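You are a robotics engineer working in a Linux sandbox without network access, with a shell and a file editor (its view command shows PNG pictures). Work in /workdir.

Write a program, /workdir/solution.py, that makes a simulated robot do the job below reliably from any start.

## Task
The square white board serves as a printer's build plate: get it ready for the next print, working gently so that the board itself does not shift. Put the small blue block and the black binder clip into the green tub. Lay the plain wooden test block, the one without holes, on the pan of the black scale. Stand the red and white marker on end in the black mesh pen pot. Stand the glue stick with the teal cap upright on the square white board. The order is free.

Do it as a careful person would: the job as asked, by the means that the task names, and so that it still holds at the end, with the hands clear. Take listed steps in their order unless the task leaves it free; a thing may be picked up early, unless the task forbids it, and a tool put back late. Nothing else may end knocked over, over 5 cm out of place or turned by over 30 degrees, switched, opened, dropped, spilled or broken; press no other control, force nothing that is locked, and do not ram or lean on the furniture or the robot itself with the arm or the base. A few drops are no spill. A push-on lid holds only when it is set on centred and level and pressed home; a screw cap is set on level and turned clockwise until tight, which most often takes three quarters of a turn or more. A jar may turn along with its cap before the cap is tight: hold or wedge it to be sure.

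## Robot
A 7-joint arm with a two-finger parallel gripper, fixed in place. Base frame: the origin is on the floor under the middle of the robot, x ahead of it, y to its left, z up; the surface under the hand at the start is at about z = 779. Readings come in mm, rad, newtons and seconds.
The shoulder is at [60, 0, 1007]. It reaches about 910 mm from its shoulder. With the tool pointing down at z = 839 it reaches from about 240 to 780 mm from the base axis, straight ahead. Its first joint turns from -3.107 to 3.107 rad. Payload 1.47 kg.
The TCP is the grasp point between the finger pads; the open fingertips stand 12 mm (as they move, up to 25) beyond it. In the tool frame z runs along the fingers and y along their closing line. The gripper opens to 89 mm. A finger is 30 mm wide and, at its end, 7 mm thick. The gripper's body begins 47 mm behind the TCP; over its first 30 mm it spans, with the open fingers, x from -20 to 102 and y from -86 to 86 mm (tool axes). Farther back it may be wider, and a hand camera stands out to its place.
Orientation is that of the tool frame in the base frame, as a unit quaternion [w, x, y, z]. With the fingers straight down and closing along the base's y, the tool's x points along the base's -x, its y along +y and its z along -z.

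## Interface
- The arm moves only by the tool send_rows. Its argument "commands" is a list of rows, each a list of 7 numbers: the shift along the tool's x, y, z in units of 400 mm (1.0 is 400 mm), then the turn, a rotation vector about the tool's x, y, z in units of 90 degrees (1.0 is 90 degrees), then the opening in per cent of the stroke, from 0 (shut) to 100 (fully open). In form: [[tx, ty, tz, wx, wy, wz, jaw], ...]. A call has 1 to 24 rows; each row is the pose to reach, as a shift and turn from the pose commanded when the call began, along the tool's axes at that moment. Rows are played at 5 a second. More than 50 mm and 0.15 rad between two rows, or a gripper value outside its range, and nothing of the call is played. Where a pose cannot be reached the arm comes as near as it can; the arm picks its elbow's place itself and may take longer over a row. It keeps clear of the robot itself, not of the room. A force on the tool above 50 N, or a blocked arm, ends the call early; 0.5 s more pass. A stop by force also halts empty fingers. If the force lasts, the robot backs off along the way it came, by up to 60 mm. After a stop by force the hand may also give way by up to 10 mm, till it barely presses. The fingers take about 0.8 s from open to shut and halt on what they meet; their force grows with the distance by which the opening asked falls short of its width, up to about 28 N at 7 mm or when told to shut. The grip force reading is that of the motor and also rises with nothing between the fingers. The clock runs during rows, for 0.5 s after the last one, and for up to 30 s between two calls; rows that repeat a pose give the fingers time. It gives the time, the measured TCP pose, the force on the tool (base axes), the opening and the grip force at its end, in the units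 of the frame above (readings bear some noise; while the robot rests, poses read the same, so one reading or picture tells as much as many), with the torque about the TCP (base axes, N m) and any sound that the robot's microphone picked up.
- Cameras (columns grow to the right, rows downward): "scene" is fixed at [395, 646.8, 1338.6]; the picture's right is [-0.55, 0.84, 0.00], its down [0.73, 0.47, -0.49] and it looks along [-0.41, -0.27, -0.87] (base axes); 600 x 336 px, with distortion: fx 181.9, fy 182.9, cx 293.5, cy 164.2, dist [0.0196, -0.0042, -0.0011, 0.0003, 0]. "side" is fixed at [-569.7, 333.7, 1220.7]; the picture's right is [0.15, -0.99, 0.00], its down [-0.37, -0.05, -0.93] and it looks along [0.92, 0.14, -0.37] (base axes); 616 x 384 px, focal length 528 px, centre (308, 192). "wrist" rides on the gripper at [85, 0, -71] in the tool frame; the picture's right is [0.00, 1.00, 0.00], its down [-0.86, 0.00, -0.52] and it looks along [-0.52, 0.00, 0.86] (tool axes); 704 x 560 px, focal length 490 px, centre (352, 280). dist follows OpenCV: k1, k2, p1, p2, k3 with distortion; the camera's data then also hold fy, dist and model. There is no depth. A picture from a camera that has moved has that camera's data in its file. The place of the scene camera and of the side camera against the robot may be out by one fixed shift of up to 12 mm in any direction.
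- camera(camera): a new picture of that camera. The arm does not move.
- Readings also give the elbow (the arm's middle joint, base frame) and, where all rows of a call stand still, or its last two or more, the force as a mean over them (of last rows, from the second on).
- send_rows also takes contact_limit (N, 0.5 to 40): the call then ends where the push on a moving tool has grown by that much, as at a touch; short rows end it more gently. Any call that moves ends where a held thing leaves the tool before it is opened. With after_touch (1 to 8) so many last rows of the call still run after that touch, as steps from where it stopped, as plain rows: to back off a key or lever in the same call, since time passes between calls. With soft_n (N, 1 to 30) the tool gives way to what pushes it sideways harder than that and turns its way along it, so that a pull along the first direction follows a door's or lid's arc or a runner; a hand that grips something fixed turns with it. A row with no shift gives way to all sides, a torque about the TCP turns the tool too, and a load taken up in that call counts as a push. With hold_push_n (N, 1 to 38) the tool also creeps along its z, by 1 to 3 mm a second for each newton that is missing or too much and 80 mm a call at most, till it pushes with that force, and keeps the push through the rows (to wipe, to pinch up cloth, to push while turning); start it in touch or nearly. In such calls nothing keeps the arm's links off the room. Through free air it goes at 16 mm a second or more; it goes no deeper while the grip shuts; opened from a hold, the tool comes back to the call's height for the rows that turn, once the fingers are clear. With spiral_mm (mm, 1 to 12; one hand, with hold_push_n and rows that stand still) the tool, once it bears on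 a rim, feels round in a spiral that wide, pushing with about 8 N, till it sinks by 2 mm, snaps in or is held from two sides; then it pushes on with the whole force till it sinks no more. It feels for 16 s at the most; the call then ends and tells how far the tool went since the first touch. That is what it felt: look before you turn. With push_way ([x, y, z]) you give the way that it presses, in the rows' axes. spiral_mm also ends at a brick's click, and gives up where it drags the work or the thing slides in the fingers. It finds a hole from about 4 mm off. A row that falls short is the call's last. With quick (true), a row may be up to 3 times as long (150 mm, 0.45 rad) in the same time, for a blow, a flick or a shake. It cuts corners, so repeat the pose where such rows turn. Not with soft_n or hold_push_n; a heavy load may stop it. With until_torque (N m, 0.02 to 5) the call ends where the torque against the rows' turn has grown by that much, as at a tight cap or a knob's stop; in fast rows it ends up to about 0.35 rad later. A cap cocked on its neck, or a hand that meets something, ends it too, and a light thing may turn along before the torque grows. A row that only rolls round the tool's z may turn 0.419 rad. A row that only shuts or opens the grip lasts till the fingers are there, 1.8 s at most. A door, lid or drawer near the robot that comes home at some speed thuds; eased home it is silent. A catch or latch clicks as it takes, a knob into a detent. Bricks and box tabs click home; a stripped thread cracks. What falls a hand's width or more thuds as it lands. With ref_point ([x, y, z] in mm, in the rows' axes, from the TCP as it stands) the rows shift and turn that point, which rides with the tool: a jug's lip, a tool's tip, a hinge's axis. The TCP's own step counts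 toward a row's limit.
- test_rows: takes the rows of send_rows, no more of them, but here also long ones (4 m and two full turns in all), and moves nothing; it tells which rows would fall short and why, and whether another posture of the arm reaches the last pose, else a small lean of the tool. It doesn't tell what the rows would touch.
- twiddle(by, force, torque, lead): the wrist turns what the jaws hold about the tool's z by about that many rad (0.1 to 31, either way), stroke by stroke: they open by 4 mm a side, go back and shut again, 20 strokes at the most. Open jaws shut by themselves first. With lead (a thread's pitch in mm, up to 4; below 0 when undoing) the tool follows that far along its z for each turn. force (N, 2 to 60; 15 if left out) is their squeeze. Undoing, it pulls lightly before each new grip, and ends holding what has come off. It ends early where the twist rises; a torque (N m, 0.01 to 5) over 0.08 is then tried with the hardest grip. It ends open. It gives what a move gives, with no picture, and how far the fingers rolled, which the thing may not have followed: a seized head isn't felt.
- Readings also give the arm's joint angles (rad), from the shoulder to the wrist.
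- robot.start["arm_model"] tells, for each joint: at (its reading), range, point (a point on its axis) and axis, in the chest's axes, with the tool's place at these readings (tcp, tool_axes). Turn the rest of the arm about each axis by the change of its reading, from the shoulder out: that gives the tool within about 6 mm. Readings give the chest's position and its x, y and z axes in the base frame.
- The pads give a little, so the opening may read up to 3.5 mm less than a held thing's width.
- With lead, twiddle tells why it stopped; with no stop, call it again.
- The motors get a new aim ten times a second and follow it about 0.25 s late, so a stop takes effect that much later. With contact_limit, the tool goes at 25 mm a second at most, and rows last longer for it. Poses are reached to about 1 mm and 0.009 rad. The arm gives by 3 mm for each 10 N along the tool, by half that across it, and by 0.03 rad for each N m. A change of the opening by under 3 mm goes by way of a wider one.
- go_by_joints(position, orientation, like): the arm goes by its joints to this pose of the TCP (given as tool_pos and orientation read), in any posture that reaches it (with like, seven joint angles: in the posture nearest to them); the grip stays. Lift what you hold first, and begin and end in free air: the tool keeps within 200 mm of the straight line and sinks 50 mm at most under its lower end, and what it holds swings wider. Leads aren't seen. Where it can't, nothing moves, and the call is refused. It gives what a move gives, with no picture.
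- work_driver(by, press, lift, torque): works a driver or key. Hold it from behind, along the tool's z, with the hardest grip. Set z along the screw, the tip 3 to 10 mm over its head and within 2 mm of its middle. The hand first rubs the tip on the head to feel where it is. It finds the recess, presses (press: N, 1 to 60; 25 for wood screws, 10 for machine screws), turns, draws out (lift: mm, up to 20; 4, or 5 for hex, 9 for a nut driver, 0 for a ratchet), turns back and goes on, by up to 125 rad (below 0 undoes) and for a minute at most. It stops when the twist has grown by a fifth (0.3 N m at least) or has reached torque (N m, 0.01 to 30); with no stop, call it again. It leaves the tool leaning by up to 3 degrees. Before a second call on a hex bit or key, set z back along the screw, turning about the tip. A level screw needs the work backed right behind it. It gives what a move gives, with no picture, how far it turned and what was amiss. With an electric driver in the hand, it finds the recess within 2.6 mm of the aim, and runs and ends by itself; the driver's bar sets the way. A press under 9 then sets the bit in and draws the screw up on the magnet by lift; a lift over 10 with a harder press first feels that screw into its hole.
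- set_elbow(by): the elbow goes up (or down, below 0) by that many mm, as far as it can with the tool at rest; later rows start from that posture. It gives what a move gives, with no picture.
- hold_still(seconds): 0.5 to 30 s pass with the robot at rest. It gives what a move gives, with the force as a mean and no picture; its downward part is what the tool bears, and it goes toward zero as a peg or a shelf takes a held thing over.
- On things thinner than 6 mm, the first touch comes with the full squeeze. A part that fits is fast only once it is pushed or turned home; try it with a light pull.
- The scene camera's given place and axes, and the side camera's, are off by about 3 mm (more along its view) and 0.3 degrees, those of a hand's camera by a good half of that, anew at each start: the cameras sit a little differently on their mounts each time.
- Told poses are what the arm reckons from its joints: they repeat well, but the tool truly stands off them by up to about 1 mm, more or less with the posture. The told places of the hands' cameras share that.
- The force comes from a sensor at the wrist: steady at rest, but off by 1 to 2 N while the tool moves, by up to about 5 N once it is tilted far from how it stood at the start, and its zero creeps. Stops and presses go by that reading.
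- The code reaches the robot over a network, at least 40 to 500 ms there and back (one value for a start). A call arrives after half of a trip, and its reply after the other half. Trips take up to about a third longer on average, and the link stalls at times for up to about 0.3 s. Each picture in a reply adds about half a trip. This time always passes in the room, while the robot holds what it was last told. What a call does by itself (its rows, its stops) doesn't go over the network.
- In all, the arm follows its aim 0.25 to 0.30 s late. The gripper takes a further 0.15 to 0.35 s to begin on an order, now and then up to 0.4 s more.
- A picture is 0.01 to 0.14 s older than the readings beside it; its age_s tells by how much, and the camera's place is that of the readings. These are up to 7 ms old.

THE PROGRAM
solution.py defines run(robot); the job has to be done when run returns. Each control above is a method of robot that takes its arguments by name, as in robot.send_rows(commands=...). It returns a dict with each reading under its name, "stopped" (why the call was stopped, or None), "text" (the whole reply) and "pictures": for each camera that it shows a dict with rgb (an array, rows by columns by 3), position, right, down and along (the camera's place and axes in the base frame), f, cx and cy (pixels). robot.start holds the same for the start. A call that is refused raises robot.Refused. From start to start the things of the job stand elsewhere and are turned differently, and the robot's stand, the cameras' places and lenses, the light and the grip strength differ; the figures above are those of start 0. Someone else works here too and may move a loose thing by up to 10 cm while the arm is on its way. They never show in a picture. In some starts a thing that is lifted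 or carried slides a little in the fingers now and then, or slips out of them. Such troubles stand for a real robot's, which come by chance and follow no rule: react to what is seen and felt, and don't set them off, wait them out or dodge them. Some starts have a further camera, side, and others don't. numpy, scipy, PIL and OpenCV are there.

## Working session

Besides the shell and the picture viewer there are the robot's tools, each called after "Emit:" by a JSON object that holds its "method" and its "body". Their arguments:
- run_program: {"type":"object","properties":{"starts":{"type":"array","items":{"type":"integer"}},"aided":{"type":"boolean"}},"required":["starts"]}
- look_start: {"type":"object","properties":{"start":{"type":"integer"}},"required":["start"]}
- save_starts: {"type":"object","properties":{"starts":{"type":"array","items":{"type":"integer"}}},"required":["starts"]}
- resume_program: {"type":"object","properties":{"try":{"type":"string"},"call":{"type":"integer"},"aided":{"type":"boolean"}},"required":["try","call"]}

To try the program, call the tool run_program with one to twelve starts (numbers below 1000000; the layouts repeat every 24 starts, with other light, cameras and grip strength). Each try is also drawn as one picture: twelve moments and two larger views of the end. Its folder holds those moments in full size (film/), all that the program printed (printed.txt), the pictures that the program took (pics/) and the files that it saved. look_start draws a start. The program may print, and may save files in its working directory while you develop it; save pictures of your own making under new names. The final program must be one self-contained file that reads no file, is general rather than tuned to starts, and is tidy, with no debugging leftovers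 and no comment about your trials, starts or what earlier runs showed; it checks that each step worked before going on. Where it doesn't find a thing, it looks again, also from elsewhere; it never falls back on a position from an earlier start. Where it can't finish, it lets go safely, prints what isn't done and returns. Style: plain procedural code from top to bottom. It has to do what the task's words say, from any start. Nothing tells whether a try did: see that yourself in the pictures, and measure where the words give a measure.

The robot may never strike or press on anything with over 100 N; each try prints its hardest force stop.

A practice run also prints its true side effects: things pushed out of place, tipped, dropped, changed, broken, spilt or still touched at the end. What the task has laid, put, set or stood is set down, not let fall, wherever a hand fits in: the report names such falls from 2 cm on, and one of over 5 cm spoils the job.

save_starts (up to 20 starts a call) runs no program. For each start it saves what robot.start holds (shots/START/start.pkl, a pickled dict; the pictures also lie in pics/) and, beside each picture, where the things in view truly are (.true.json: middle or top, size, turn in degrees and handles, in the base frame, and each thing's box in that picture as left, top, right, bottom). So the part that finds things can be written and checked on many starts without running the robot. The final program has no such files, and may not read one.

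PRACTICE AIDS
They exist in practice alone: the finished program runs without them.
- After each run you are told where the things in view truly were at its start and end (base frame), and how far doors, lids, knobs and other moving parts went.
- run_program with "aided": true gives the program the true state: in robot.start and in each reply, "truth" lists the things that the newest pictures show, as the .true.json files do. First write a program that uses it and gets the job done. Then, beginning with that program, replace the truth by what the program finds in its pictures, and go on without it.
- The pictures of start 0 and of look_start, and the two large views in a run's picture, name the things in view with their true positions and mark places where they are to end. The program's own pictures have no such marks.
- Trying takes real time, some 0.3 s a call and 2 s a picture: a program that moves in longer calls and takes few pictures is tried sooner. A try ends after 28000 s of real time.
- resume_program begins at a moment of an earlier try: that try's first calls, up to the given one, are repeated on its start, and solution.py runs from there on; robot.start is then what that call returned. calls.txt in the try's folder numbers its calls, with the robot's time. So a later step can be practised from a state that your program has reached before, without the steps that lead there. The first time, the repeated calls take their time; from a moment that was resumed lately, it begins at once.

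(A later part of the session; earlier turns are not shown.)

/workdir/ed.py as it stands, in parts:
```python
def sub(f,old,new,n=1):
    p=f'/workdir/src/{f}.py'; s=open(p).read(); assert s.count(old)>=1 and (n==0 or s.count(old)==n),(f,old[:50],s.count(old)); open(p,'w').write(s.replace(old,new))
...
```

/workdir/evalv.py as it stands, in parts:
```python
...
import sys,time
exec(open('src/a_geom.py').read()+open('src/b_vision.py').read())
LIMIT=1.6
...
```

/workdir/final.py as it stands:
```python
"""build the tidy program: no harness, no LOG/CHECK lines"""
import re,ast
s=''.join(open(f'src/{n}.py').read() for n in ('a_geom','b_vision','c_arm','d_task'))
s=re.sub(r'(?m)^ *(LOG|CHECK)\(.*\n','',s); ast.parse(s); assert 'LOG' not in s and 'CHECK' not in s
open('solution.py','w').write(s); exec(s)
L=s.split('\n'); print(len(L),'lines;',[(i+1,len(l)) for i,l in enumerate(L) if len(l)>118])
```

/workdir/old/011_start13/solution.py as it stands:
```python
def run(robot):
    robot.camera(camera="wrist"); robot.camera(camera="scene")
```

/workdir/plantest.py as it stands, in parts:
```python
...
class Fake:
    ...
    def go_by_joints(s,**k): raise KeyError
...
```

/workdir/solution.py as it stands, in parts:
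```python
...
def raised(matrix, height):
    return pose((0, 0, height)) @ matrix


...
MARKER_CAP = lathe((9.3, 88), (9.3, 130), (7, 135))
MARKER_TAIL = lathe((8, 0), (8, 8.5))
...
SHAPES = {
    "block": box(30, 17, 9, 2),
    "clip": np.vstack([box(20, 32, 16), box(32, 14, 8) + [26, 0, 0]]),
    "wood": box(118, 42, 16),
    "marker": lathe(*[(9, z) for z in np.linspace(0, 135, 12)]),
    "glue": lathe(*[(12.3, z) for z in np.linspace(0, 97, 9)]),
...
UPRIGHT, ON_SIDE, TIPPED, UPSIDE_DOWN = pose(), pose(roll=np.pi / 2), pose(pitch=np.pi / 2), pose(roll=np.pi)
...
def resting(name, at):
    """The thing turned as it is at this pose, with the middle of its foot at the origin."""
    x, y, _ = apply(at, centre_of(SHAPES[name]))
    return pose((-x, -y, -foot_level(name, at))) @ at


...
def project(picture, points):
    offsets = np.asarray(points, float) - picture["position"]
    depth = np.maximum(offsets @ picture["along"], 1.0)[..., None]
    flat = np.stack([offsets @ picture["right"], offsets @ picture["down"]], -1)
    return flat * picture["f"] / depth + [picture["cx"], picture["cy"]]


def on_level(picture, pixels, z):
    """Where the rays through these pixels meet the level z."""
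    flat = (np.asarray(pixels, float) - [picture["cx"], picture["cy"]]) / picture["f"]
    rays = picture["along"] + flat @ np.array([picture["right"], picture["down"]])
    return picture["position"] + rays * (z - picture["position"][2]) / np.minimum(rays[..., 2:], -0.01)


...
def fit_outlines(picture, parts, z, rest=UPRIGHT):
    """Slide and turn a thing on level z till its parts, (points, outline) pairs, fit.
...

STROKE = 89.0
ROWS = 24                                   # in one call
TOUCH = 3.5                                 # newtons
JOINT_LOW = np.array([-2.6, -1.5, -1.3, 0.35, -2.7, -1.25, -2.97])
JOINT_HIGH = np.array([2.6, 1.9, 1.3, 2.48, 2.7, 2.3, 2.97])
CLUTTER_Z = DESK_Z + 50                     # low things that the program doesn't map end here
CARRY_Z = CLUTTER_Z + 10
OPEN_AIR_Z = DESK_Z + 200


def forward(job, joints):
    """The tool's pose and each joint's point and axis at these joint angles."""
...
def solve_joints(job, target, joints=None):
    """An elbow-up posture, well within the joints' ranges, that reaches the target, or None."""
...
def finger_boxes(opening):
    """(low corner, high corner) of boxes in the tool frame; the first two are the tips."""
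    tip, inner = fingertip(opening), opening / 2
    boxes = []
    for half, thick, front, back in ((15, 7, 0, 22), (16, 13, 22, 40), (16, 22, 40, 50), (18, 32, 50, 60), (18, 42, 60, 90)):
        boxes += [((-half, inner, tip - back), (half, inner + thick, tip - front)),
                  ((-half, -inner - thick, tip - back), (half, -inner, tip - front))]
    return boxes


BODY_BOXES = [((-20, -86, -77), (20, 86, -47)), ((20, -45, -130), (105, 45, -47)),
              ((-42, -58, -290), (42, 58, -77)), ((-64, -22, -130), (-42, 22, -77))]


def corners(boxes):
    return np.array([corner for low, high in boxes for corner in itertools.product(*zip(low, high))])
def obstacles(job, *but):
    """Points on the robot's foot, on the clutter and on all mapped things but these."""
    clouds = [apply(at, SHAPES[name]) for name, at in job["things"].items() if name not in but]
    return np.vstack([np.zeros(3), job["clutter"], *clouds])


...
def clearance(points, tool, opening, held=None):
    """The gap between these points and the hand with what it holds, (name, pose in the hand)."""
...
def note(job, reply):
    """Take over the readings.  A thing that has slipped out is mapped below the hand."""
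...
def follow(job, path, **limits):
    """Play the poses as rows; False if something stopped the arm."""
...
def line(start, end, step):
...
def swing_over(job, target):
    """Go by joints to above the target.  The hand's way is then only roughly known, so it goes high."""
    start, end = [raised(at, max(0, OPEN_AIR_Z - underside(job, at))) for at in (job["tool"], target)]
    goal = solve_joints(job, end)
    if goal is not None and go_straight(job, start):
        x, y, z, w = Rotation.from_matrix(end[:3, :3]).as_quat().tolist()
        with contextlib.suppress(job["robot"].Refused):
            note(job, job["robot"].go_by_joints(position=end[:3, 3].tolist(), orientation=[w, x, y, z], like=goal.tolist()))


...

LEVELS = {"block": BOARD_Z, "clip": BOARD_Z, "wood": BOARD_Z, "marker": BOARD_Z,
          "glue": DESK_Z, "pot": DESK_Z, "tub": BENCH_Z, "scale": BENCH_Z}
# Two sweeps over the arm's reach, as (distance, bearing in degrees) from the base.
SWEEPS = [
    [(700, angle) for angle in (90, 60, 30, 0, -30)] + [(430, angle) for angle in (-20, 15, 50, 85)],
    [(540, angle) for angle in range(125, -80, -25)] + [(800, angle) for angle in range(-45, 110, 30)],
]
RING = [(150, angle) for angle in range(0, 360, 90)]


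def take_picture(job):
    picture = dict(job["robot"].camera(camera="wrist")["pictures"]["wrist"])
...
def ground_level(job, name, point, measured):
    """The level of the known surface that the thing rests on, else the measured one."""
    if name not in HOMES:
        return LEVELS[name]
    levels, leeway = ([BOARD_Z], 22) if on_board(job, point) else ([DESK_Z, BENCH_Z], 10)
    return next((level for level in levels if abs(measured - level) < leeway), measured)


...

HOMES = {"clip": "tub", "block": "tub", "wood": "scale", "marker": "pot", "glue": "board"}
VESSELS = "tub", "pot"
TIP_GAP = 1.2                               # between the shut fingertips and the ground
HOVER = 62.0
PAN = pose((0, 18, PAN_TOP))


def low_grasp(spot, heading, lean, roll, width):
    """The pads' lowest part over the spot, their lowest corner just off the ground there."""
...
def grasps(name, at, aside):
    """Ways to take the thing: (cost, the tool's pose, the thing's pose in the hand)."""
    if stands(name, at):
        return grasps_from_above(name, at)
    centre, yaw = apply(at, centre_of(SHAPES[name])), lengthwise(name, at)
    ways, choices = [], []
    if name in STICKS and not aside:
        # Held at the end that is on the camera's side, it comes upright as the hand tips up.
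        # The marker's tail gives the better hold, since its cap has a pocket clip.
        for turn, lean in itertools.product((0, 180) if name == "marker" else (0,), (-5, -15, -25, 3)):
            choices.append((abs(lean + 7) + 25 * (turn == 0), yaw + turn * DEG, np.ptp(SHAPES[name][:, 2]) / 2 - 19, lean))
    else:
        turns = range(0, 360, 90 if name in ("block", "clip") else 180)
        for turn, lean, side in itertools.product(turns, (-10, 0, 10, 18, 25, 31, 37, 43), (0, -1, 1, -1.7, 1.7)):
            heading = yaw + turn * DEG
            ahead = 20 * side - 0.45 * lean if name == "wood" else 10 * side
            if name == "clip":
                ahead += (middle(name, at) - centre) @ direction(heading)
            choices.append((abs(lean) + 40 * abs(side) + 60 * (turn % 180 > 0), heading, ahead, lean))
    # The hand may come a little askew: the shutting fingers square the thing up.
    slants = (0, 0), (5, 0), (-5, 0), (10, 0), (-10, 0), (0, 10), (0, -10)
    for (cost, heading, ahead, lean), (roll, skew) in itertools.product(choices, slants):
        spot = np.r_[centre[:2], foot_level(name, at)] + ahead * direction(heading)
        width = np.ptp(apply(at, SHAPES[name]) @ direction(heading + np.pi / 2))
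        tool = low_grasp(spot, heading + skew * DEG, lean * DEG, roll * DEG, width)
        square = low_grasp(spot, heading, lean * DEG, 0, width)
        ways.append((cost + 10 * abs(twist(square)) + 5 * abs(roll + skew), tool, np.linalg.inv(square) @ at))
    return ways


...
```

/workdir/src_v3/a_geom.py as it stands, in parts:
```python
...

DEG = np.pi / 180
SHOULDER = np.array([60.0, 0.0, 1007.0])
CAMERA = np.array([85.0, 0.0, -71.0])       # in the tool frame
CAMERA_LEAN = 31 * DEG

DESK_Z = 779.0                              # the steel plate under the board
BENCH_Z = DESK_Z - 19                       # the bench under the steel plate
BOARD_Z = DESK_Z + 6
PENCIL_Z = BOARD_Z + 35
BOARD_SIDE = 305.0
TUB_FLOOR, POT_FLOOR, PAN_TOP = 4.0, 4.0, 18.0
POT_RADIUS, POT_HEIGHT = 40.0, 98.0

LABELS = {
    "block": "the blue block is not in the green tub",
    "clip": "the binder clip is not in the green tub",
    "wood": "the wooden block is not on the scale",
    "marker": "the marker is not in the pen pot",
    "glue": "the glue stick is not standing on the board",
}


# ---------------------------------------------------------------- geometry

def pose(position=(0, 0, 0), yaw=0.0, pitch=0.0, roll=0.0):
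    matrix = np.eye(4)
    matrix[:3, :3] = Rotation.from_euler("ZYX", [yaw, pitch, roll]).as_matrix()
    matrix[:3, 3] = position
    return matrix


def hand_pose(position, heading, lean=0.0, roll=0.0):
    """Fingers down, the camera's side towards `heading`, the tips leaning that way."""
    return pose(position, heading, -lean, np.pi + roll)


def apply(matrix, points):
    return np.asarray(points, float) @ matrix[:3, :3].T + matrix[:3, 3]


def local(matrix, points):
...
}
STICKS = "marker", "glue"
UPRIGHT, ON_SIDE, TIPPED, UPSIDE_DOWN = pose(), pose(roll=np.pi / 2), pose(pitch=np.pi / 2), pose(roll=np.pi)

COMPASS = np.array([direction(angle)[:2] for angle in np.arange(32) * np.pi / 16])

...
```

```bash
cd /workdir && sed -n 300,570p src/d_task.py; cat ed.py; cat src/z_harness.py
```

```text
            if name == "clip":
                ahead += (middle(name, at) - centre) @ direction(heading)
            choices.append((abs(lean) + 40 * abs(side) + 60 * (turn % 180 > 0), heading, ahead, lean))
    # The hand may come a little askew: the shutting fingers square the thing up.
    slants = (0, 0), (5, 0), (-5, 0), (10, 0), (-10, 0), (0, 10), (0, -10)
    for (cost, heading, ahead, lean), (roll, skew) in itertools.product(choices, slants):
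        spot = np.r_[centre[:2], foot_level(name, at)] + ahead * direction(heading)
        width = np.ptp(apply(at, SHAPES[name]) @ direction(heading + np.pi / 2))
        tool = low_grasp(spot, heading + skew * DEG, lean * DEG, roll * DEG, width)
        square = low_grasp(spot, heading, lean * DEG, 0, width)
        ways.append((cost + 10 * abs(twist(square)) + 5 * abs(roll + skew), tool, np.linalg.inv(square) @ at))
    return ways


def goals(job, name, plan):
    """Poses in which the thing may be left: at its home, or aside on the board where it is easier to take."""
    turns = np.arange(24) * 15 * DEG
    at = job["things"][name]
    rest = resting(name, pose(yaw=-lengthwise(name, at)) @ at)
    if plan["aside"]:
        outward = bearing(job["board"][:3, 3])
        spots = [job["board"][:3, 3] + apply(pose(yaw=outward), (x, y, 0)) for x in (-60, 0) for y in (0, -70, 70)]
        return [pose(spot, outward + turn * DEG) @ rest for spot in spots for turn in range(-120, 121, 20)]
    if name == "glue":
        return [pose(spot, yaw) for spot in job["spots"] for yaw in turns]
    home = job["things"][HOMES[name]]
    if name == "block":
        spots = itertools.product((-29, -18, 18, 29), (-10, 0, 10), [TUB_FLOOR])
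        return [home @ pose(spot, yaw) @ rest for spot in spots for yaw in turns[::2]]
    if name == "clip":
        return [home @ pose((x, 0, TUB_FLOOR), yaw) @ rest for x in (-7, 7) for yaw in turns[::6]]
    if name == "wood":
        return [home @ PAN @ pose(yaw=yaw) @ rest for yaw in turns]
    hand = local(plan["hold"], (0, 0, -100)) - centre_of(SHAPES[name])
    end = resting(name, UPRIGHT if hand[2] > 0 else UPSIDE_DOWN)
    # A marker held from the side can only swing away from the hand, so it is aimed short of the pot's middle.
    return [home @ pose((0, 0, POT_FLOOR), yaw) @ end @ pose(hand * [0.07, 0.07, 0]) for yaw in turns]


def approach_height(name):
    return POT_HEIGHT + 27 if name == "marker" else HOVER


def fingertips(tool, opening):
    return list(apply(tool, [(0, side * opening / 2, fingertip(opening)) for side in (-1, 1)]))


def blocked(job, tool, opening):
    """A cost for bringing the fingertips near places where they have met something in their way."""
    pairs = itertools.product(fingertips(tool, opening), job["blocked"])
    return sum(60 * np.exp(-np.linalg.norm(tip - other) / 8) for tip, other in pairs)


def releases(job, name, plan):
    """Reachable poses of the tool for letting go, as (cost, pose), the best first."""
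    walls = obstacles(job, name, "scale", "block", "clip")
    contents = obstacles(job, name, "scale", "tub")     # the block or the clip may lie on the other if need be
    ways = []
    for goal in goals(job, name, plan):
        tool = goal @ np.linalg.inv(plan["hold"])
        gap, room = [min(10, clearance(points, raised(tool, 6), plan["width"] + 10, (name, plan["hold"])))
                     for points in (walls, contents)]
        cost = 2 * abs(twist(tool) - twist(plan["grasp"]) / 2) + 60 / (gap + 1) + 60 / (room + 1)
        cost += blocked(job, tool, plan["width"])
        if HOMES[name] == "tub":    # the hand overhangs: keep it towards the board, where the air is known to be free
            cost += np.abs(local(job["board"], apply(tool, corners(BODY_BOXES)))[:, :2]).max() / 2
        if gap > 0:
            ways.append((cost, tool))
    return (way for way in cheapest_first(ways) if workable(job, way[1], approach_height(name), walls))


def pickups(job, name, aside):
    """Reachable grasps with room for the fingers, as (cost, plan), the best first."""
    at, points, ways = job["things"][name], obstacles(job, name, "scale"), []
    if foot_level(name, at) < DESK_Z - 8:
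        # It lies down on the bench, where the plate's edge runs flush with the board's, facing the scale.
        across = np.abs(local(job["board"], job["things"].get("scale", at)[:3, 3])).argmax()
        plate = level_grid(middle(name, at), BOARD_Z, 70, 3).reshape(-1, 3)
        points = np.vstack([points, plate[np.abs(local(job["board"], plate)[:, across]) < BOARD_SIDE / 2 + 4]])
    # The hand comes straight down, so it can't get under anything.
    near = points[np.linalg.norm(points - middle(name, at), axis=1) < 150]
    points = np.vstack([points] + [near - [0, 0, drop] for drop in np.arange(15, HOVER, 15)])
    for (cost, tool, hold), slack in itertools.product(grasps(name, at, aside), (20, 9)):
        width = np.ptp(apply(hold, SHAPES[name])[:, 1])
        gap = clearance(points, tool, width + slack)
        if gap > 1:
            plan = {"grasp": tool, "hold": hold, "width": width, "opening": width + slack, "aside": aside}
            ways.append((cost + 2 * (20 - slack) + 10 * max(0, 8 - gap) + blocked(job, tool, width + slack), plan))
    return (way for way in cheapest_first(ways) if workable(job, way[1]["grasp"], HOVER, points))


def plan_move(job, name, aside):
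    """The best pair of a grasp and a way to let go at the home (or aside), or None."""
    plans, dead_ends = [], []
    for cost, plan in pickups(job, name, aside):
        if any(np.allclose(plan["hold"], hold) for hold in dead_ends):
            continue
        more, plan["release"] = next(releases(job, name, plan), (None, None))
        if more is None:
            dead_ends.append(plan["hold"])
            continue
        plans.append((cost + more + 8 * abs(twist(plan["release"]) - twist(plan["grasp"])), plan))
        if len(plans) == 10:
            break
    LOG(name, 'cost', cheapest_first(plans)[0][0], 'lean/roll', np.degrees(np.arcsin(cheapest_first(plans)[0][1]["grasp"][2, :2])), cheapest_first(plans)[0][1]["opening"]) if plans else LOG('NO PLAN', name)
    return cheapest_first(plans)[0][1] if plans else None


# ----------------------------------------------------------------- the job

def still_there(job, name):
    value = contrast(take_picture(job), name, job["things"][name])
    LOG('still' if value is None or value > 0.08 else 'GONE', name, value)
    return value is None or value > 0.08


def marker_sits_true(job):
    """Whether the held marker hasn't swung between the pads, which would move its cap's edge in the picture."""
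    picture, at = take_picture(job), job["tool"] @ job["held"][1]
    edge, pads = MARKER_CAP[:, 2].min(), local(at, job["tool"][:3, 3])[2]
    facing = at @ pose(yaw=bearing(local(at, picture["position"])))
    strip = [[(9, y, edge + share * (pads - edge)) for y in range(-6, 7)] for share in np.linspace(0.4, 0.8, 9)]
    red, _ = sample(picture, picture["red"], apply(facing, strip))
    palest, reddest = np.percentile(red, [25, 75], axis=1)
    LOG('strip', reddest if pads > edge else palest, pads)
    return reddest.min() > 0.2 if pads > edge else palest.max() < 0.35


def reach_down(job, name, plan):
    """Bring the open fingers round the thing, feeling for the ground under a low one; whether they got there."""
    if stands(name, job["things"][name]):
        return not touch_down(job, plan["grasp"], 0)
    touch_down(job, plan["grasp"], 28)
    short = job["tool"][2, 3] - plan["grasp"][2, 3]
    LOG('touch', short)
    go_straight(job, raised(job["tool"], TIP_GAP + max(0, fingertip(plan["width"]) - fingertip(plan["opening"]))))
    return short < 6


def pick_up(job, name, plan):
    """Take the thing and lift it; whether it is in the hand."""
    above = raised(plan["grasp"], HOVER)
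    job["jaw"] = plan["opening"]
    if not travel(job, above) or plan["wary"] and not still_there(job, name):
        return False
    if not reach_down(job, name, plan):
        job["blocked"] += fingertips(plan["grasp"], plan["opening"])
        LOG('BLOCKED', name)
    elif not plan["wary"] or still_there(job, name):
        set_jaw(job, 0)
        if 5 < job["opening"] < min(plan["width"] + 10, plan["opening"] - 2):
            job["held"] = name, plan["hold"]
        else:
            LOG('BAD WIDTH', name, job["opening"])
            job["blocked"] += fingertips(plan["grasp"], plan["opening"])
            set_jaw(job, plan["opening"])
    back_off(job, above)
    return bool(job["held"])


def let_go(job):
    name, hold = job["held"]
    job["things"][name], job["held"] = job["tool"] @ hold, None
    set_jaw(job, job["opening"] + 10)


def carry(job, name, plan, target):
    """Take the held thing to the target; whether it got there and still sits well in the hand.

    The hand turns over the board first, where a thing that slips out is easily taken up again.
    """
    stops = [target]
    if HOMES[name] in VESSELS and not plan["aside"]:
        limit = 90 - np.ptp(SHAPES[name], axis=0).max() / 2
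        spot = apply(job["board"], np.clip(local(job["board"], target[:3, 3]), -limit, limit))
        stop = pose(yaw=bearing(spot) - bearing(target[:3, 3])) @ target
        stop[:2, 3] = spot[:2]
        stop = raised(stop, CARRY_Z - underside(job, stop))
        if solve_joints(job, stop) is not None and clearance(obstacles(job, name), stop, plan["width"], job["held"]) > 20:
            stops.insert(0, stop)
    may_swing = plan["wary"] and name == "marker" and abs(target[2, 2]) < 0.7
    return all(travel(job, stop) and job["held"] and (not may_swing or marker_sits_true(job)) for stop in stops)


def set_down(job, name, plan):
    """Carry the held thing to its place, and let go if it comes to rest there; whether it did."""
    tool = plan["release"]
    above = raised(tool, approach_height(name))
    if not carry(job, name, plan, above):
        LOG('NOT CARRIED', name)
        return False
    rests = touch_down(job, tool, 15) and job["tool"][2, 3] - tool[2, 3] < 28 and bool(job["held"])
    LOG('set down', name, job["tool"][2, 3] - tool[2, 3])
    if rests:
        let_go(job)
    elif job["held"]:
        job["blocked"] += fingertips(tool, plan["width"])
        LOG('BLOCKED', name)
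    back_off(job, above)
    return rests


def put_back(job, tool):
    """Free the hand: set the held thing down at this pose, or else below where it is."""
    travel(job, raised(tool, HOVER))
    if job["held"]:
        above, (name, hold) = job["tool"], job["held"]
        touch_down(job, raised(above, BOARD_Z - foot_level(name, above @ hold)), 30)
        if job["held"]:
            let_go(job)
        back_off(job, above)


def bring_home(job, name):
    """Move the thing to its home, starting over when it is moved, missed or slips; whether it is there."""
    last, walled_in = None, HOMES[name] in VESSELS
    for _ in range(8):
        LOG('=====', name)
        home_found = find_bare_spots(job) if name == "glue" else find(job, HOMES[name])
        if not (home_found and find(job, name)):
            return False
        if walled_in and mapped_at_home(job, name):
            return True
        spot = middle(name, job["things"][name])
        wedged = sum(np.linalg.norm(tip - spot) < 50 for tip in job["blocked"]) >= 8
        plan = None if wedged else plan_move(job, name, aside=False) or plan_move(job, name, aside=True)
        if plan is None:
            return False
        # If the last attempt was broken off and yet nothing has moved, the light may have fooled a close look.
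        plan["wary"], last = last is None or np.linalg.norm(spot - last) > 5, spot
        if pick_up(job, name, plan):
            rests = set_down(job, name, plan)
            if job["held"]:
                put_back(job, plan["grasp"])
            elif (rests or walled_in) and is_home(job, name):
                return True
    return False


def work_through(job):
    """Clear the board, coming back to what others were in the way of, then fetch the glue stick."""
    for name in ["clip", "block", "wood", "marker"] * 2 + ["glue"]:
        if name in job["undone"] and bring_home(job, name):
            job["undone"].remove(name)


def run(robot):
    job = {"robot": robot, "arm": {key: np.array(value) for key, value in robot.start["arm_model"].items()},
           "chest": np.array(robot.start["chest position"]), "white": np.full(3, 200.0), "trim": np.zeros(3),
           "things": {}, "clutter": np.empty((0, 3)), "blocked": [], "held": None, "jaw": STROKE, "undone": list(HOMES)}
    note(job, robot.start)
    try:
        if survey(job):
            for _ in range(2):
                work_through(job)
                LOG('===== final check')
                job["undone"] = [name for name in HOMES if not is_home(job, name)]
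                if not job["undone"]:
                    break
    except robot.Refused as refusal:
        print("The robot refused a move:", refusal)
        if job["held"]:
            with contextlib.suppress(robot.Refused):
                put_back(job, job["tool"])
    for name in job["undone"]:
        print("Not done:", LABELS[name])
def sub(f,old,new,n=1):
    p=f'/workdir/src/{f}.py'; s=open(p).read(); assert s.count(old)>=1 and (n==0 or s.count(old)==n),(f,old[:50],s.count(old)); open(p,'w').write(s.replace(old,new))
def fn(f,name,new):
    import re
    p=f'/workdir/src/{f}.py'; s=open(p).read(); i=s.index(f'def {name}('); m=re.search(r'\n\n\n(?=\S)',s[i:]); j=i+m.start()+1 if m else len(s)
    open(p,'w').write(s[:i]+new.strip('\n')+'\n'+s[j:] if new else s[:i]+s[j+2:])


# ---- practice harness
import json as _json, time as _time
np.set_printoptions(suppress=True)
_N = {'small block eraser': 'block', 'binder clip': 'clip', 'wooden stop block': 'wood', 'marker pen': 'marker', 'glue stick': 'glue',
      'pen pot': 'pot', 'small parts tub': 'tub', 'kitchen scale pan': 'scale', 'square work board': 'board'}
_lines = []; _calls = []; _last = {}; _T = {'things': {}}
def LOG(*a):
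    _lines.append(' '.join(str(np.round(x, 2)) if isinstance(x, (float, np.ndarray, np.floating)) else str(x) for x in a))
def TRUTH(job, r):
    for t in r['truth']:
        n = _N.get(t['name'])
        if not n: continue
        c = t.get('centre', t.get('top')); a = t['yaw'] * DEG
        z = 760 if n == 'scale' else t['foot_top_z'][0] if 'foot_top_z' in t else c[2] - (4 if n == 'pot' else 18)
        P = pose((c[0], c[1], z), a)
        if n == 'clip': P = P @ pose((0, -16, 0), np.pi / 2)
        if n == 'scale': P = P @ pose((0, -18, 0))
        if n in STICKS and t['foot_top_z'][1] - z < 40: P = P @ pose(yaw=np.pi / 2 * (n == "glue")) @ resting(n, TIPPED)
        if n == 'board': job['board'] = raised(P, 6)
        else: job['things'][n] = P
def CHECK(name, at, *more):
    t = _T['things'].get(name); e = ''
    if t is not None:
        c = lambda P: apply(P, (SHAPES[name].min(0) + SHAPES[name].max(0)) / 2)
        ax = 2 if name in STICKS and not stands(name, at) else 0
        a = wrap(bearing(at[:, ax]) - bearing(t[:, ax]))
        a = 0 if name == 'pot' or stands(name, at) else wrap(2 * a) / 2 if name in ('block', 'wood', 'tub') else a
        d = c(at) - c(t); e = f"{'BIGERR' if np.linalg.norm(d) > (15 if isinstance(more[0], str) else 6) or abs(a) > .15 and not isinstance(more[0], str) else 'err'} {d.round(1).tolist()} {a / DEG:.0f}"
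    LOG('found', name, middle(name, at).round(), e, *more)
class _Spy:
    def __init__(s, robot):
        s.r = robot; s.start = robot.start; s.Refused = robot.Refused; s.n = 0; s.rec('start', {}, robot.start)
    def rec(s, name, kw, r):
        e = {k: v for k, v in r.items() if k not in ('pictures', 'text', 'arm_model', 'truth')}
        e['call'] = name; e['n'] = s.n
        e['truth'] = {_N[t['name']]: t for t in r.get('truth', []) if t['name'] in _N and (t['name'] != 'pen pot' or 'top' in t)}
        _calls.append(e); TRUTH(_T, {'truth': list(e['truth'].values())})
        if 'tool_pos' in r:
            LOG(f"  #{s.n} {name} {len(kw.get('commands', []))} t{r['clock']} {r['tool_pos']} o{r['opening']} F{r['contact_force']} q{np.round(r['joint angles'], 1).tolist()}", (r['stopped'] or '')[:90], [l for l in r['text'].split('\n') if 'sound' in l or 'hear' in l] or '')
        elif name == 'test_rows':
            if 'every' not in r['text']: LOG(f"  #{s.n} test", r['text'][:300])
        else: LOG(f"  #{s.n} {name} pic{sum(c['call'] == 'camera' for c in _calls)}")
        for k, t in e['truth'].items():
            v = np.array([*t.get('centre', t.get('top')), t['yaw'], t.get('tilt', 0)])
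            if k not in _last or np.abs(v - _last[k]).max() > 1.5:
                _last[k] = v; LOG('      true', k, v.astype(int).tolist())
    def __getattr__(s, name):
        def call(**kw):
            try: r = getattr(s.r, name)(**kw)
            except s.Refused as e:
                LOG('  REFUSED', name, str(e)[:200]); raise
            s.n += 1; s.rec(name, kw, r); return r
        return call
_run = run
def run(robot):
    t0 = _time.process_time()
    try: _run(_Spy(robot))
    finally:
        LOG('cpu', _time.process_time() - t0)
        open('log.txt', 'w').write('\n'.join(_lines) + '\n'); _json.dump(_calls, open('calls.json', 'w'), default=lambda o: np.asarray(o).tolist())
```

```bash
cd /workdir && cat > e_tidy.py <<'EOF'
from ed import *
# constants up top
sub('d_task','''LEVELS = {"block": BOARD_Z, "clip": BOARD_Z, "wood": BOARD_Z, "marker": BOARD_Z,
          "glue": DESK_Z, "pot": DESK_Z, "tub": BENCH_Z, "scale": BENCH_Z}
# Two sweeps over the arm's reach, as (distance, bearing in degrees) from the base.
SWEEPS = [
    [(700, angle) for angle in (90, 60, 30, 0, -30)] + [(430, angle) for angle in (-20, 15, 50, 85)],
    [(540, angle) for angle in range(125, -80, -25)] + [(800, angle) for angle in range(-45, 110, 30)],
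]
RING = [(150, angle) for angle in range(0, 360, 90)]


''','')
sub('d_task','''HOMES = {"clip": "tub", "block": "tub", "wood": "scale", "marker": "pot", "glue": "board"}
VESSELS = "tub", "pot"
TIP_GAP = 1.2                               # between the shut fingertips and the ground
HOVER = 62.0
PAN = pose((0, 18, PAN_TOP))


''','')
sub('c_arm','''STROKE = 89.0
ROWS = 24                                   # in one call
TOUCH = 3.5                                 # newtons
JOINT_LOW = np.array([-2.6, -1.5, -1.3, 0.35, -2.7, -1.25, -2.97])
JOINT_HIGH = np.array([2.6, 1.9, 1.3, 2.48, 2.7, 2.3, 2.97])
CLUTTER_Z = DESK_Z + 50                     # low things that the program doesn't map end here
CARRY_Z = CLUTTER_Z + 10
OPEN_AIR_Z = DESK_Z + 200


''','')
sub('c_arm','''BODY_BOXES = [((-20, -86, -77), (20, 86, -47)), ((20, -45, -130), (105, 45, -47)),
              ((-42, -58, -290), (42, 58, -77)), ((-64, -22, -130), (-42, 22, -77))]


''','')
s=open('src/a_geom.py').read()
i=s.index('DEG = np.pi'); j=s.index('LABELS = {')
s=s[:i]+'''DEG = np.pi / 180

# The robot.
SHOULDER = np.array([60.0, 0.0, 1007.0])
JOINT_LOW = np.array([-2.6, -1.5, -1.3, 0.35, -2.7, -1.25, -2.97])
JOINT_HIGH = np.array([2.6, 1.9, 1.3, 2.48, 2.7, 2.3, 2.97])
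STROKE = 89.0
ROWS = 24                                   # in one call
TOUCH = 3.5                                 # newtons
CAMERA = np.array([85.0, 0.0, -71.0])       # in the tool frame
CAMERA_LEAN = 31 * DEG
BODY_BOXES = [((-20, -86, -77), (20, 86, -47)), ((20, -45, -130), (105, 45, -47)),
              ((-42, -58, -290), (42, 58, -77)), ((-64, -22, -130), (-42, 22, -77))]

# The room.
DESK_Z = 779.0                              # the steel plate under the board
BENCH_Z = DESK_Z - 19                       # the bench under the steel plate
BOARD_Z = DESK_Z + 6
PENCIL_Z = BOARD_Z + 35
CLUTTER_Z = DESK_Z + 50                     # low things that the program doesn't map end here
BOARD_SIDE = 305.0
TUB_FLOOR, POT_FLOOR, PAN_TOP = 4.0, 4.0, 18.0
POT_RADIUS, POT_HEIGHT = 40.0, 98.0

# How high the hand goes.
TIP_GAP = 1.2                               # between the shut fingertips and the ground
HOVER = 62.0                                # over a grasp
CARRY_Z = CLUTTER_Z + 10
OPEN_AIR_Z = DESK_Z + 200

# Where it looks, as (distance, bearing in degrees): two sweeps round the base, and a ring round any spot.
SWEEPS = [
    [(700, angle) for angle in (90, 60, 30, 0, -30)] + [(430, angle) for angle in (-20, 15, 50, 85)],
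    [(540, angle) for angle in range(125, -80, -25)] + [(800, angle) for angle in range(-45, 110, 30)],
]
RING = [(150, angle) for angle in range(0, 360, 90)]

# The job: on which level each thing is looked for first, and where it has to go.
LEVELS = {"block": BOARD_Z, "clip": BOARD_Z, "wood": BOARD_Z, "marker": BOARD_Z,
          "glue": DESK_Z, "pot": DESK_Z, "tub": BENCH_Z, "scale": BENCH_Z}
HOMES = {"clip": "tub", "block": "tub", "wood": "scale", "marker": "pot", "glue": "board"}
STICKS = "marker", "glue"
VESSELS = "tub", "pot"
'''+s[j:]
s=s.replace('''}
STICKS = "marker", "glue"
UPRIGHT''','''}
PAN = pose((0, 18, PAN_TOP))                # in the scale's frame
UPRIGHT''')
s=s.replace('''pose(roll=np.pi)

COMPASS''','''pose(roll=np.pi)
COMPASS''')
open('src/a_geom.py','w').write(s)
EOF
python e_tidy.py && python final.py && awk 'length>116{print FILENAME":"FNR": "$0}' solution.py
```

```text
1316 lines; [(292, 119), (360, 119), (572, 125), (747, 124), (1055, 123), (1233, 122), (1300, 120)]
solution.py:292:         masks = [(ground - light > t) & (light < 4.4) & (np.abs(red - 0.1) < 0.35) for t in (1.25, 1.6, 0.9, 0.6, 0.4)]
solution.py:360:     match = cv2.filter2D(x * x - y * y, -1, ring * np.cos(angles)) + cv2.filter2D(2 * x * y, -1, ring * np.sin(angles))
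solution.py:461:             misfit, at = fit_outlines(picture, [(MARKER_CAP, cap), (MARKER_TAIL, tail)], z, resting("marker", TIPPED))
solution.py:572:     for half, thick, front, back in ((15, 7, 0, 22), (16, 13, 22, 40), (16, 22, 40, 50), (18, 32, 50, 60), (18, 42, 60, 90)):
solution.py:747:             note(job, job["robot"].go_by_joints(position=end[:3, 3].tolist(), orientation=[w, x, y, z], like=goal.tolist()))
solution.py:779:     return not follow(job, line(job["tool"], near, 25) + line(near, raised(target, -beyond), 2), contact_limit=TOUCH)
solution.py:895:     centre = on_level(pictures[0], project(pictures[0], centres[0]), ground_level(job, name, centre, level) + height)
solution.py:1055:             choices.append((abs(lean + 7) + 25 * (turn == 0), yaw + turn * DEG, np.ptp(SHAPES[name][:, 2]) / 2 - 19, lean))
solution.py:1125:         if HOMES[name] == "tub":    # the hand overhangs: keep it towards the board, where the air is known to be free
solution.py:1233:         if solve_joints(job, stop) is not None and clearance(obstacles(job, name), stop, plan["width"], job["held"]) > 20:
solution.py:1300:            "things": {}, "clutter": np.empty((0, 3)), "blocked": [], "held": None, "jaw": STROKE, "undone": list(HOMES)}
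```

```bash
cd /workdir && cat > e_tidy2.py <<'EOF'
from ed import *
sub('b_vision','''        masks = [(ground - light > t) & (light < 4.4) & (np.abs(red - 0.1) < 0.35) for t in (1.25, 1.6, 0.9, 0.6, 0.4)]
''','''        black = (light < 4.4) & (np.abs(red - 0.1) < 0.35)
        masks = [black & (ground - light > t) for t in (1.25, 1.6, 0.9, 0.6, 0.4)]
''')
sub('b_vision','''    match = cv2.filter2D(x * x - y * y, -1, ring * np.cos(angles)) + cv2.filter2D(2 * x * y, -1, ring * np.sin(angles))
    return match / ring.sum()
''','''    even = cv2.filter2D(x * x - y * y, -1, ring * np.cos(angles))
    odd = cv2.filter2D(2 * x * y, -1, ring * np.sin(angles))
    return (even + odd) / ring.sum()
''')
sub('b_vision','''            misfit, at = fit_outlines(picture, [(MARKER_CAP, cap), (MARKER_TAIL, tail)], z, resting("marker", TIPPED))
''','''            parts = [(MARKER_CAP, cap), (MARKER_TAIL, tail)]
            misfit, at = fit_outlines(picture, parts, z, resting("marker", TIPPED))
''')
sub('c_arm','''    for half, thick, front, back in ((15, 7, 0, 22), (16, 13, 22, 40), (16, 22, 40, 50), (18, 32, 50, 60), (18, 42, 60, 90)):
''','''    for half, thick, front, back in FINGER:
''')
sub('a_geom','''BODY_BOXES = [''','''# A finger's sections: half their width, their thickness, and how far behind the tip they begin and end.
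FINGER = [(15, 7, 0, 22), (16, 13, 22, 40), (16, 22, 40, 50), (18, 32, 50, 60), (18, 42, 60, 90)]
# The rest of the hand, as boxes (low corner, high corner) in the tool frame.
BODY_BOXES = [''')
sub('c_arm','''    """(low corner, high corner) of boxes in the tool frame; the first two are the tips."""''','''    """The fingers as boxes in the tool frame; the first two are the tips."""''')
sub('c_arm','''        with contextlib.suppress(job["robot"].Refused):
            note(job, job["robot"].go_by_joints(position=end[:3, 3].tolist(), orientation=[w, x, y, z], like=goal.tolist()))
''','''        with contextlib.suppress(robot.Refused):
            note(job, robot.go_by_joints(position=end[:3, 3].tolist(), orientation=[w, x, y, z], like=goal.tolist()))
''')
sub('c_arm','''    goal = solve_joints(job, end)
    if goal is not None and go_straight''','''    robot, goal = job["robot"], solve_joints(job, end)
    if goal is not None and go_straight''')
sub('c_arm','''    return not follow(job, line(job["tool"], near, 25) + line(near, raised(target, -beyond), 2), contact_limit=TOUCH)
''','''    path = line(job["tool"], near, 25) + line(near, raised(target, -beyond), 2)
    return not follow(job, path, contact_limit=TOUCH)
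''')
sub('d_task','''    centre = on_level(pictures[0], project(pictures[0], centres[0]), ground_level(job, name, centre, level) + height)
''','''    level = ground_level(job, name, centre, level)
    centre = on_level(pictures[0], project(pictures[0], centres[0]), level + height)
''')
sub('d_task','''        for turn, lean in itertools.product((0, 180) if name == "marker" else (0,), (-5, -15, -25, 3)):
            choices.append((abs(lean + 7) + 25 * (turn == 0), yaw + turn * DEG, np.ptp(SHAPES[name][:, 2]) / 2 - 19, lean))
''','''        ahead = np.ptp(SHAPES[name][:, 2]) / 2 - 19
        for turn, lean in itertools.product((0, 180) if name == "marker" else (0,), (-5, -15, -25, 3)):
            choices.append((abs(lean + 7) + 25 * (turn == 0), yaw + turn * DEG, ahead, lean))
''')
sub('d_task','''        if HOMES[name] == "tub":    # the hand overhangs: keep it towards the board, where the air is known to be free
''','''        if HOMES[name] == "tub":
            # The hand overhangs the tub: keep it towards the board, where the air is known to be free.
''')
sub('d_task','''        if solve_joints(job, stop) is not None and clearance(obstacles(job, name), stop, plan["width"], job["held"]) > 20:
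''','''        room = clearance(obstacles(job, name), stop, plan["width"], job["held"])
        if room > 20 and solve_joints(job, stop) is not None:
''')
sub('d_task','''    job = {"robot": robot, "arm": {key: np.array(value) for key, value in robot.start["arm_model"].items()},
           "chest": np.array(robot.start["chest position"]), "white": np.full(3, 200.0), "trim": np.zeros(3),
           "things": {}, "clutter": np.empty((0, 3)), "blocked": [], "held": None, "jaw": STROKE, "undone": list(HOMES)}
''','''    job = {
        "robot": robot,
        "arm": {key: np.array(value) for key, value in robot.start["arm_model"].items()},
        "chest": np.array(robot.start["chest position"]),
        "white": np.full(3, 200.0),         # the board's colour in the pictures
        "trim": np.zeros(3),                # how far the camera sits off its told place
        "things": {},                       # their poses by name
        "clutter": np.empty((0, 3)),        # points on other things that the hand must miss
        "blocked": [],                      # where the fingertips have met something in their way
        "held": None,                       # (name, pose in the hand)
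        "jaw": STROKE,                      # the opening that is asked for
        "undone": list(HOMES),
    }
''')
EOF
python e_tidy2.py && python final.py && cat > unused.py <<'EOF'
import ast,collections
s=open('solution.py').read(); t=ast.parse(s)
names=collections.Counter(n.id for n in ast.walk(t) if isinstance(n,ast.Name) and isinstance(n.ctx,ast.Load))
for n in t.body:
    if isinstance(n,ast.FunctionDef):
        if not names[n.name] and n.name!='run': print('unused fn',n.name)
        st={x.id for x in ast.walk(n) if isinstance(x,ast.Name) and isinstance(x.ctx,ast.Store)}|{a.arg for a in n.args.args}
        ld={x.id for x in ast.walk(n) if isinstance(x,ast.Name) and isinstance(x.ctx,ast.Load)}
        if st-ld-{'_'}: print(n.name,'unused',st-ld-{'_'})
    elif isinstance(n,ast.Assign):
        for x in ast.walk(n.targets[0]):
            if isinstance(x,ast.Name) and not names[x.id]: print('unused const',x.id)
    elif isinstance(n,(ast.Import,ast.ImportFrom)):
        for a in n.names:
            if not names[a.asname or a.name]: print('unused import',a.name)
import builtins
g={}; exec(s,g)
for n in t.body:
    if isinstance(n,ast.FunctionDef):
        st={x.id for x in ast.walk(n) if isinstance(x,ast.Name) and isinstance(x.ctx,ast.Store)}|{a.arg for a in ast.walk(n) if isinstance(a,ast.arg)}|{h.name for h in ast.walk(n) if isinstance(h,ast.ExceptHandler)}
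        for x in ast.walk(n):
            if isinstance(x,ast.Name) and x.id not in st and x.id not in g and not hasattr(builtins,x.id): print('undefined',n.name,x.id)
EOF
python unused.py
```

```text
1337 lines; []
```

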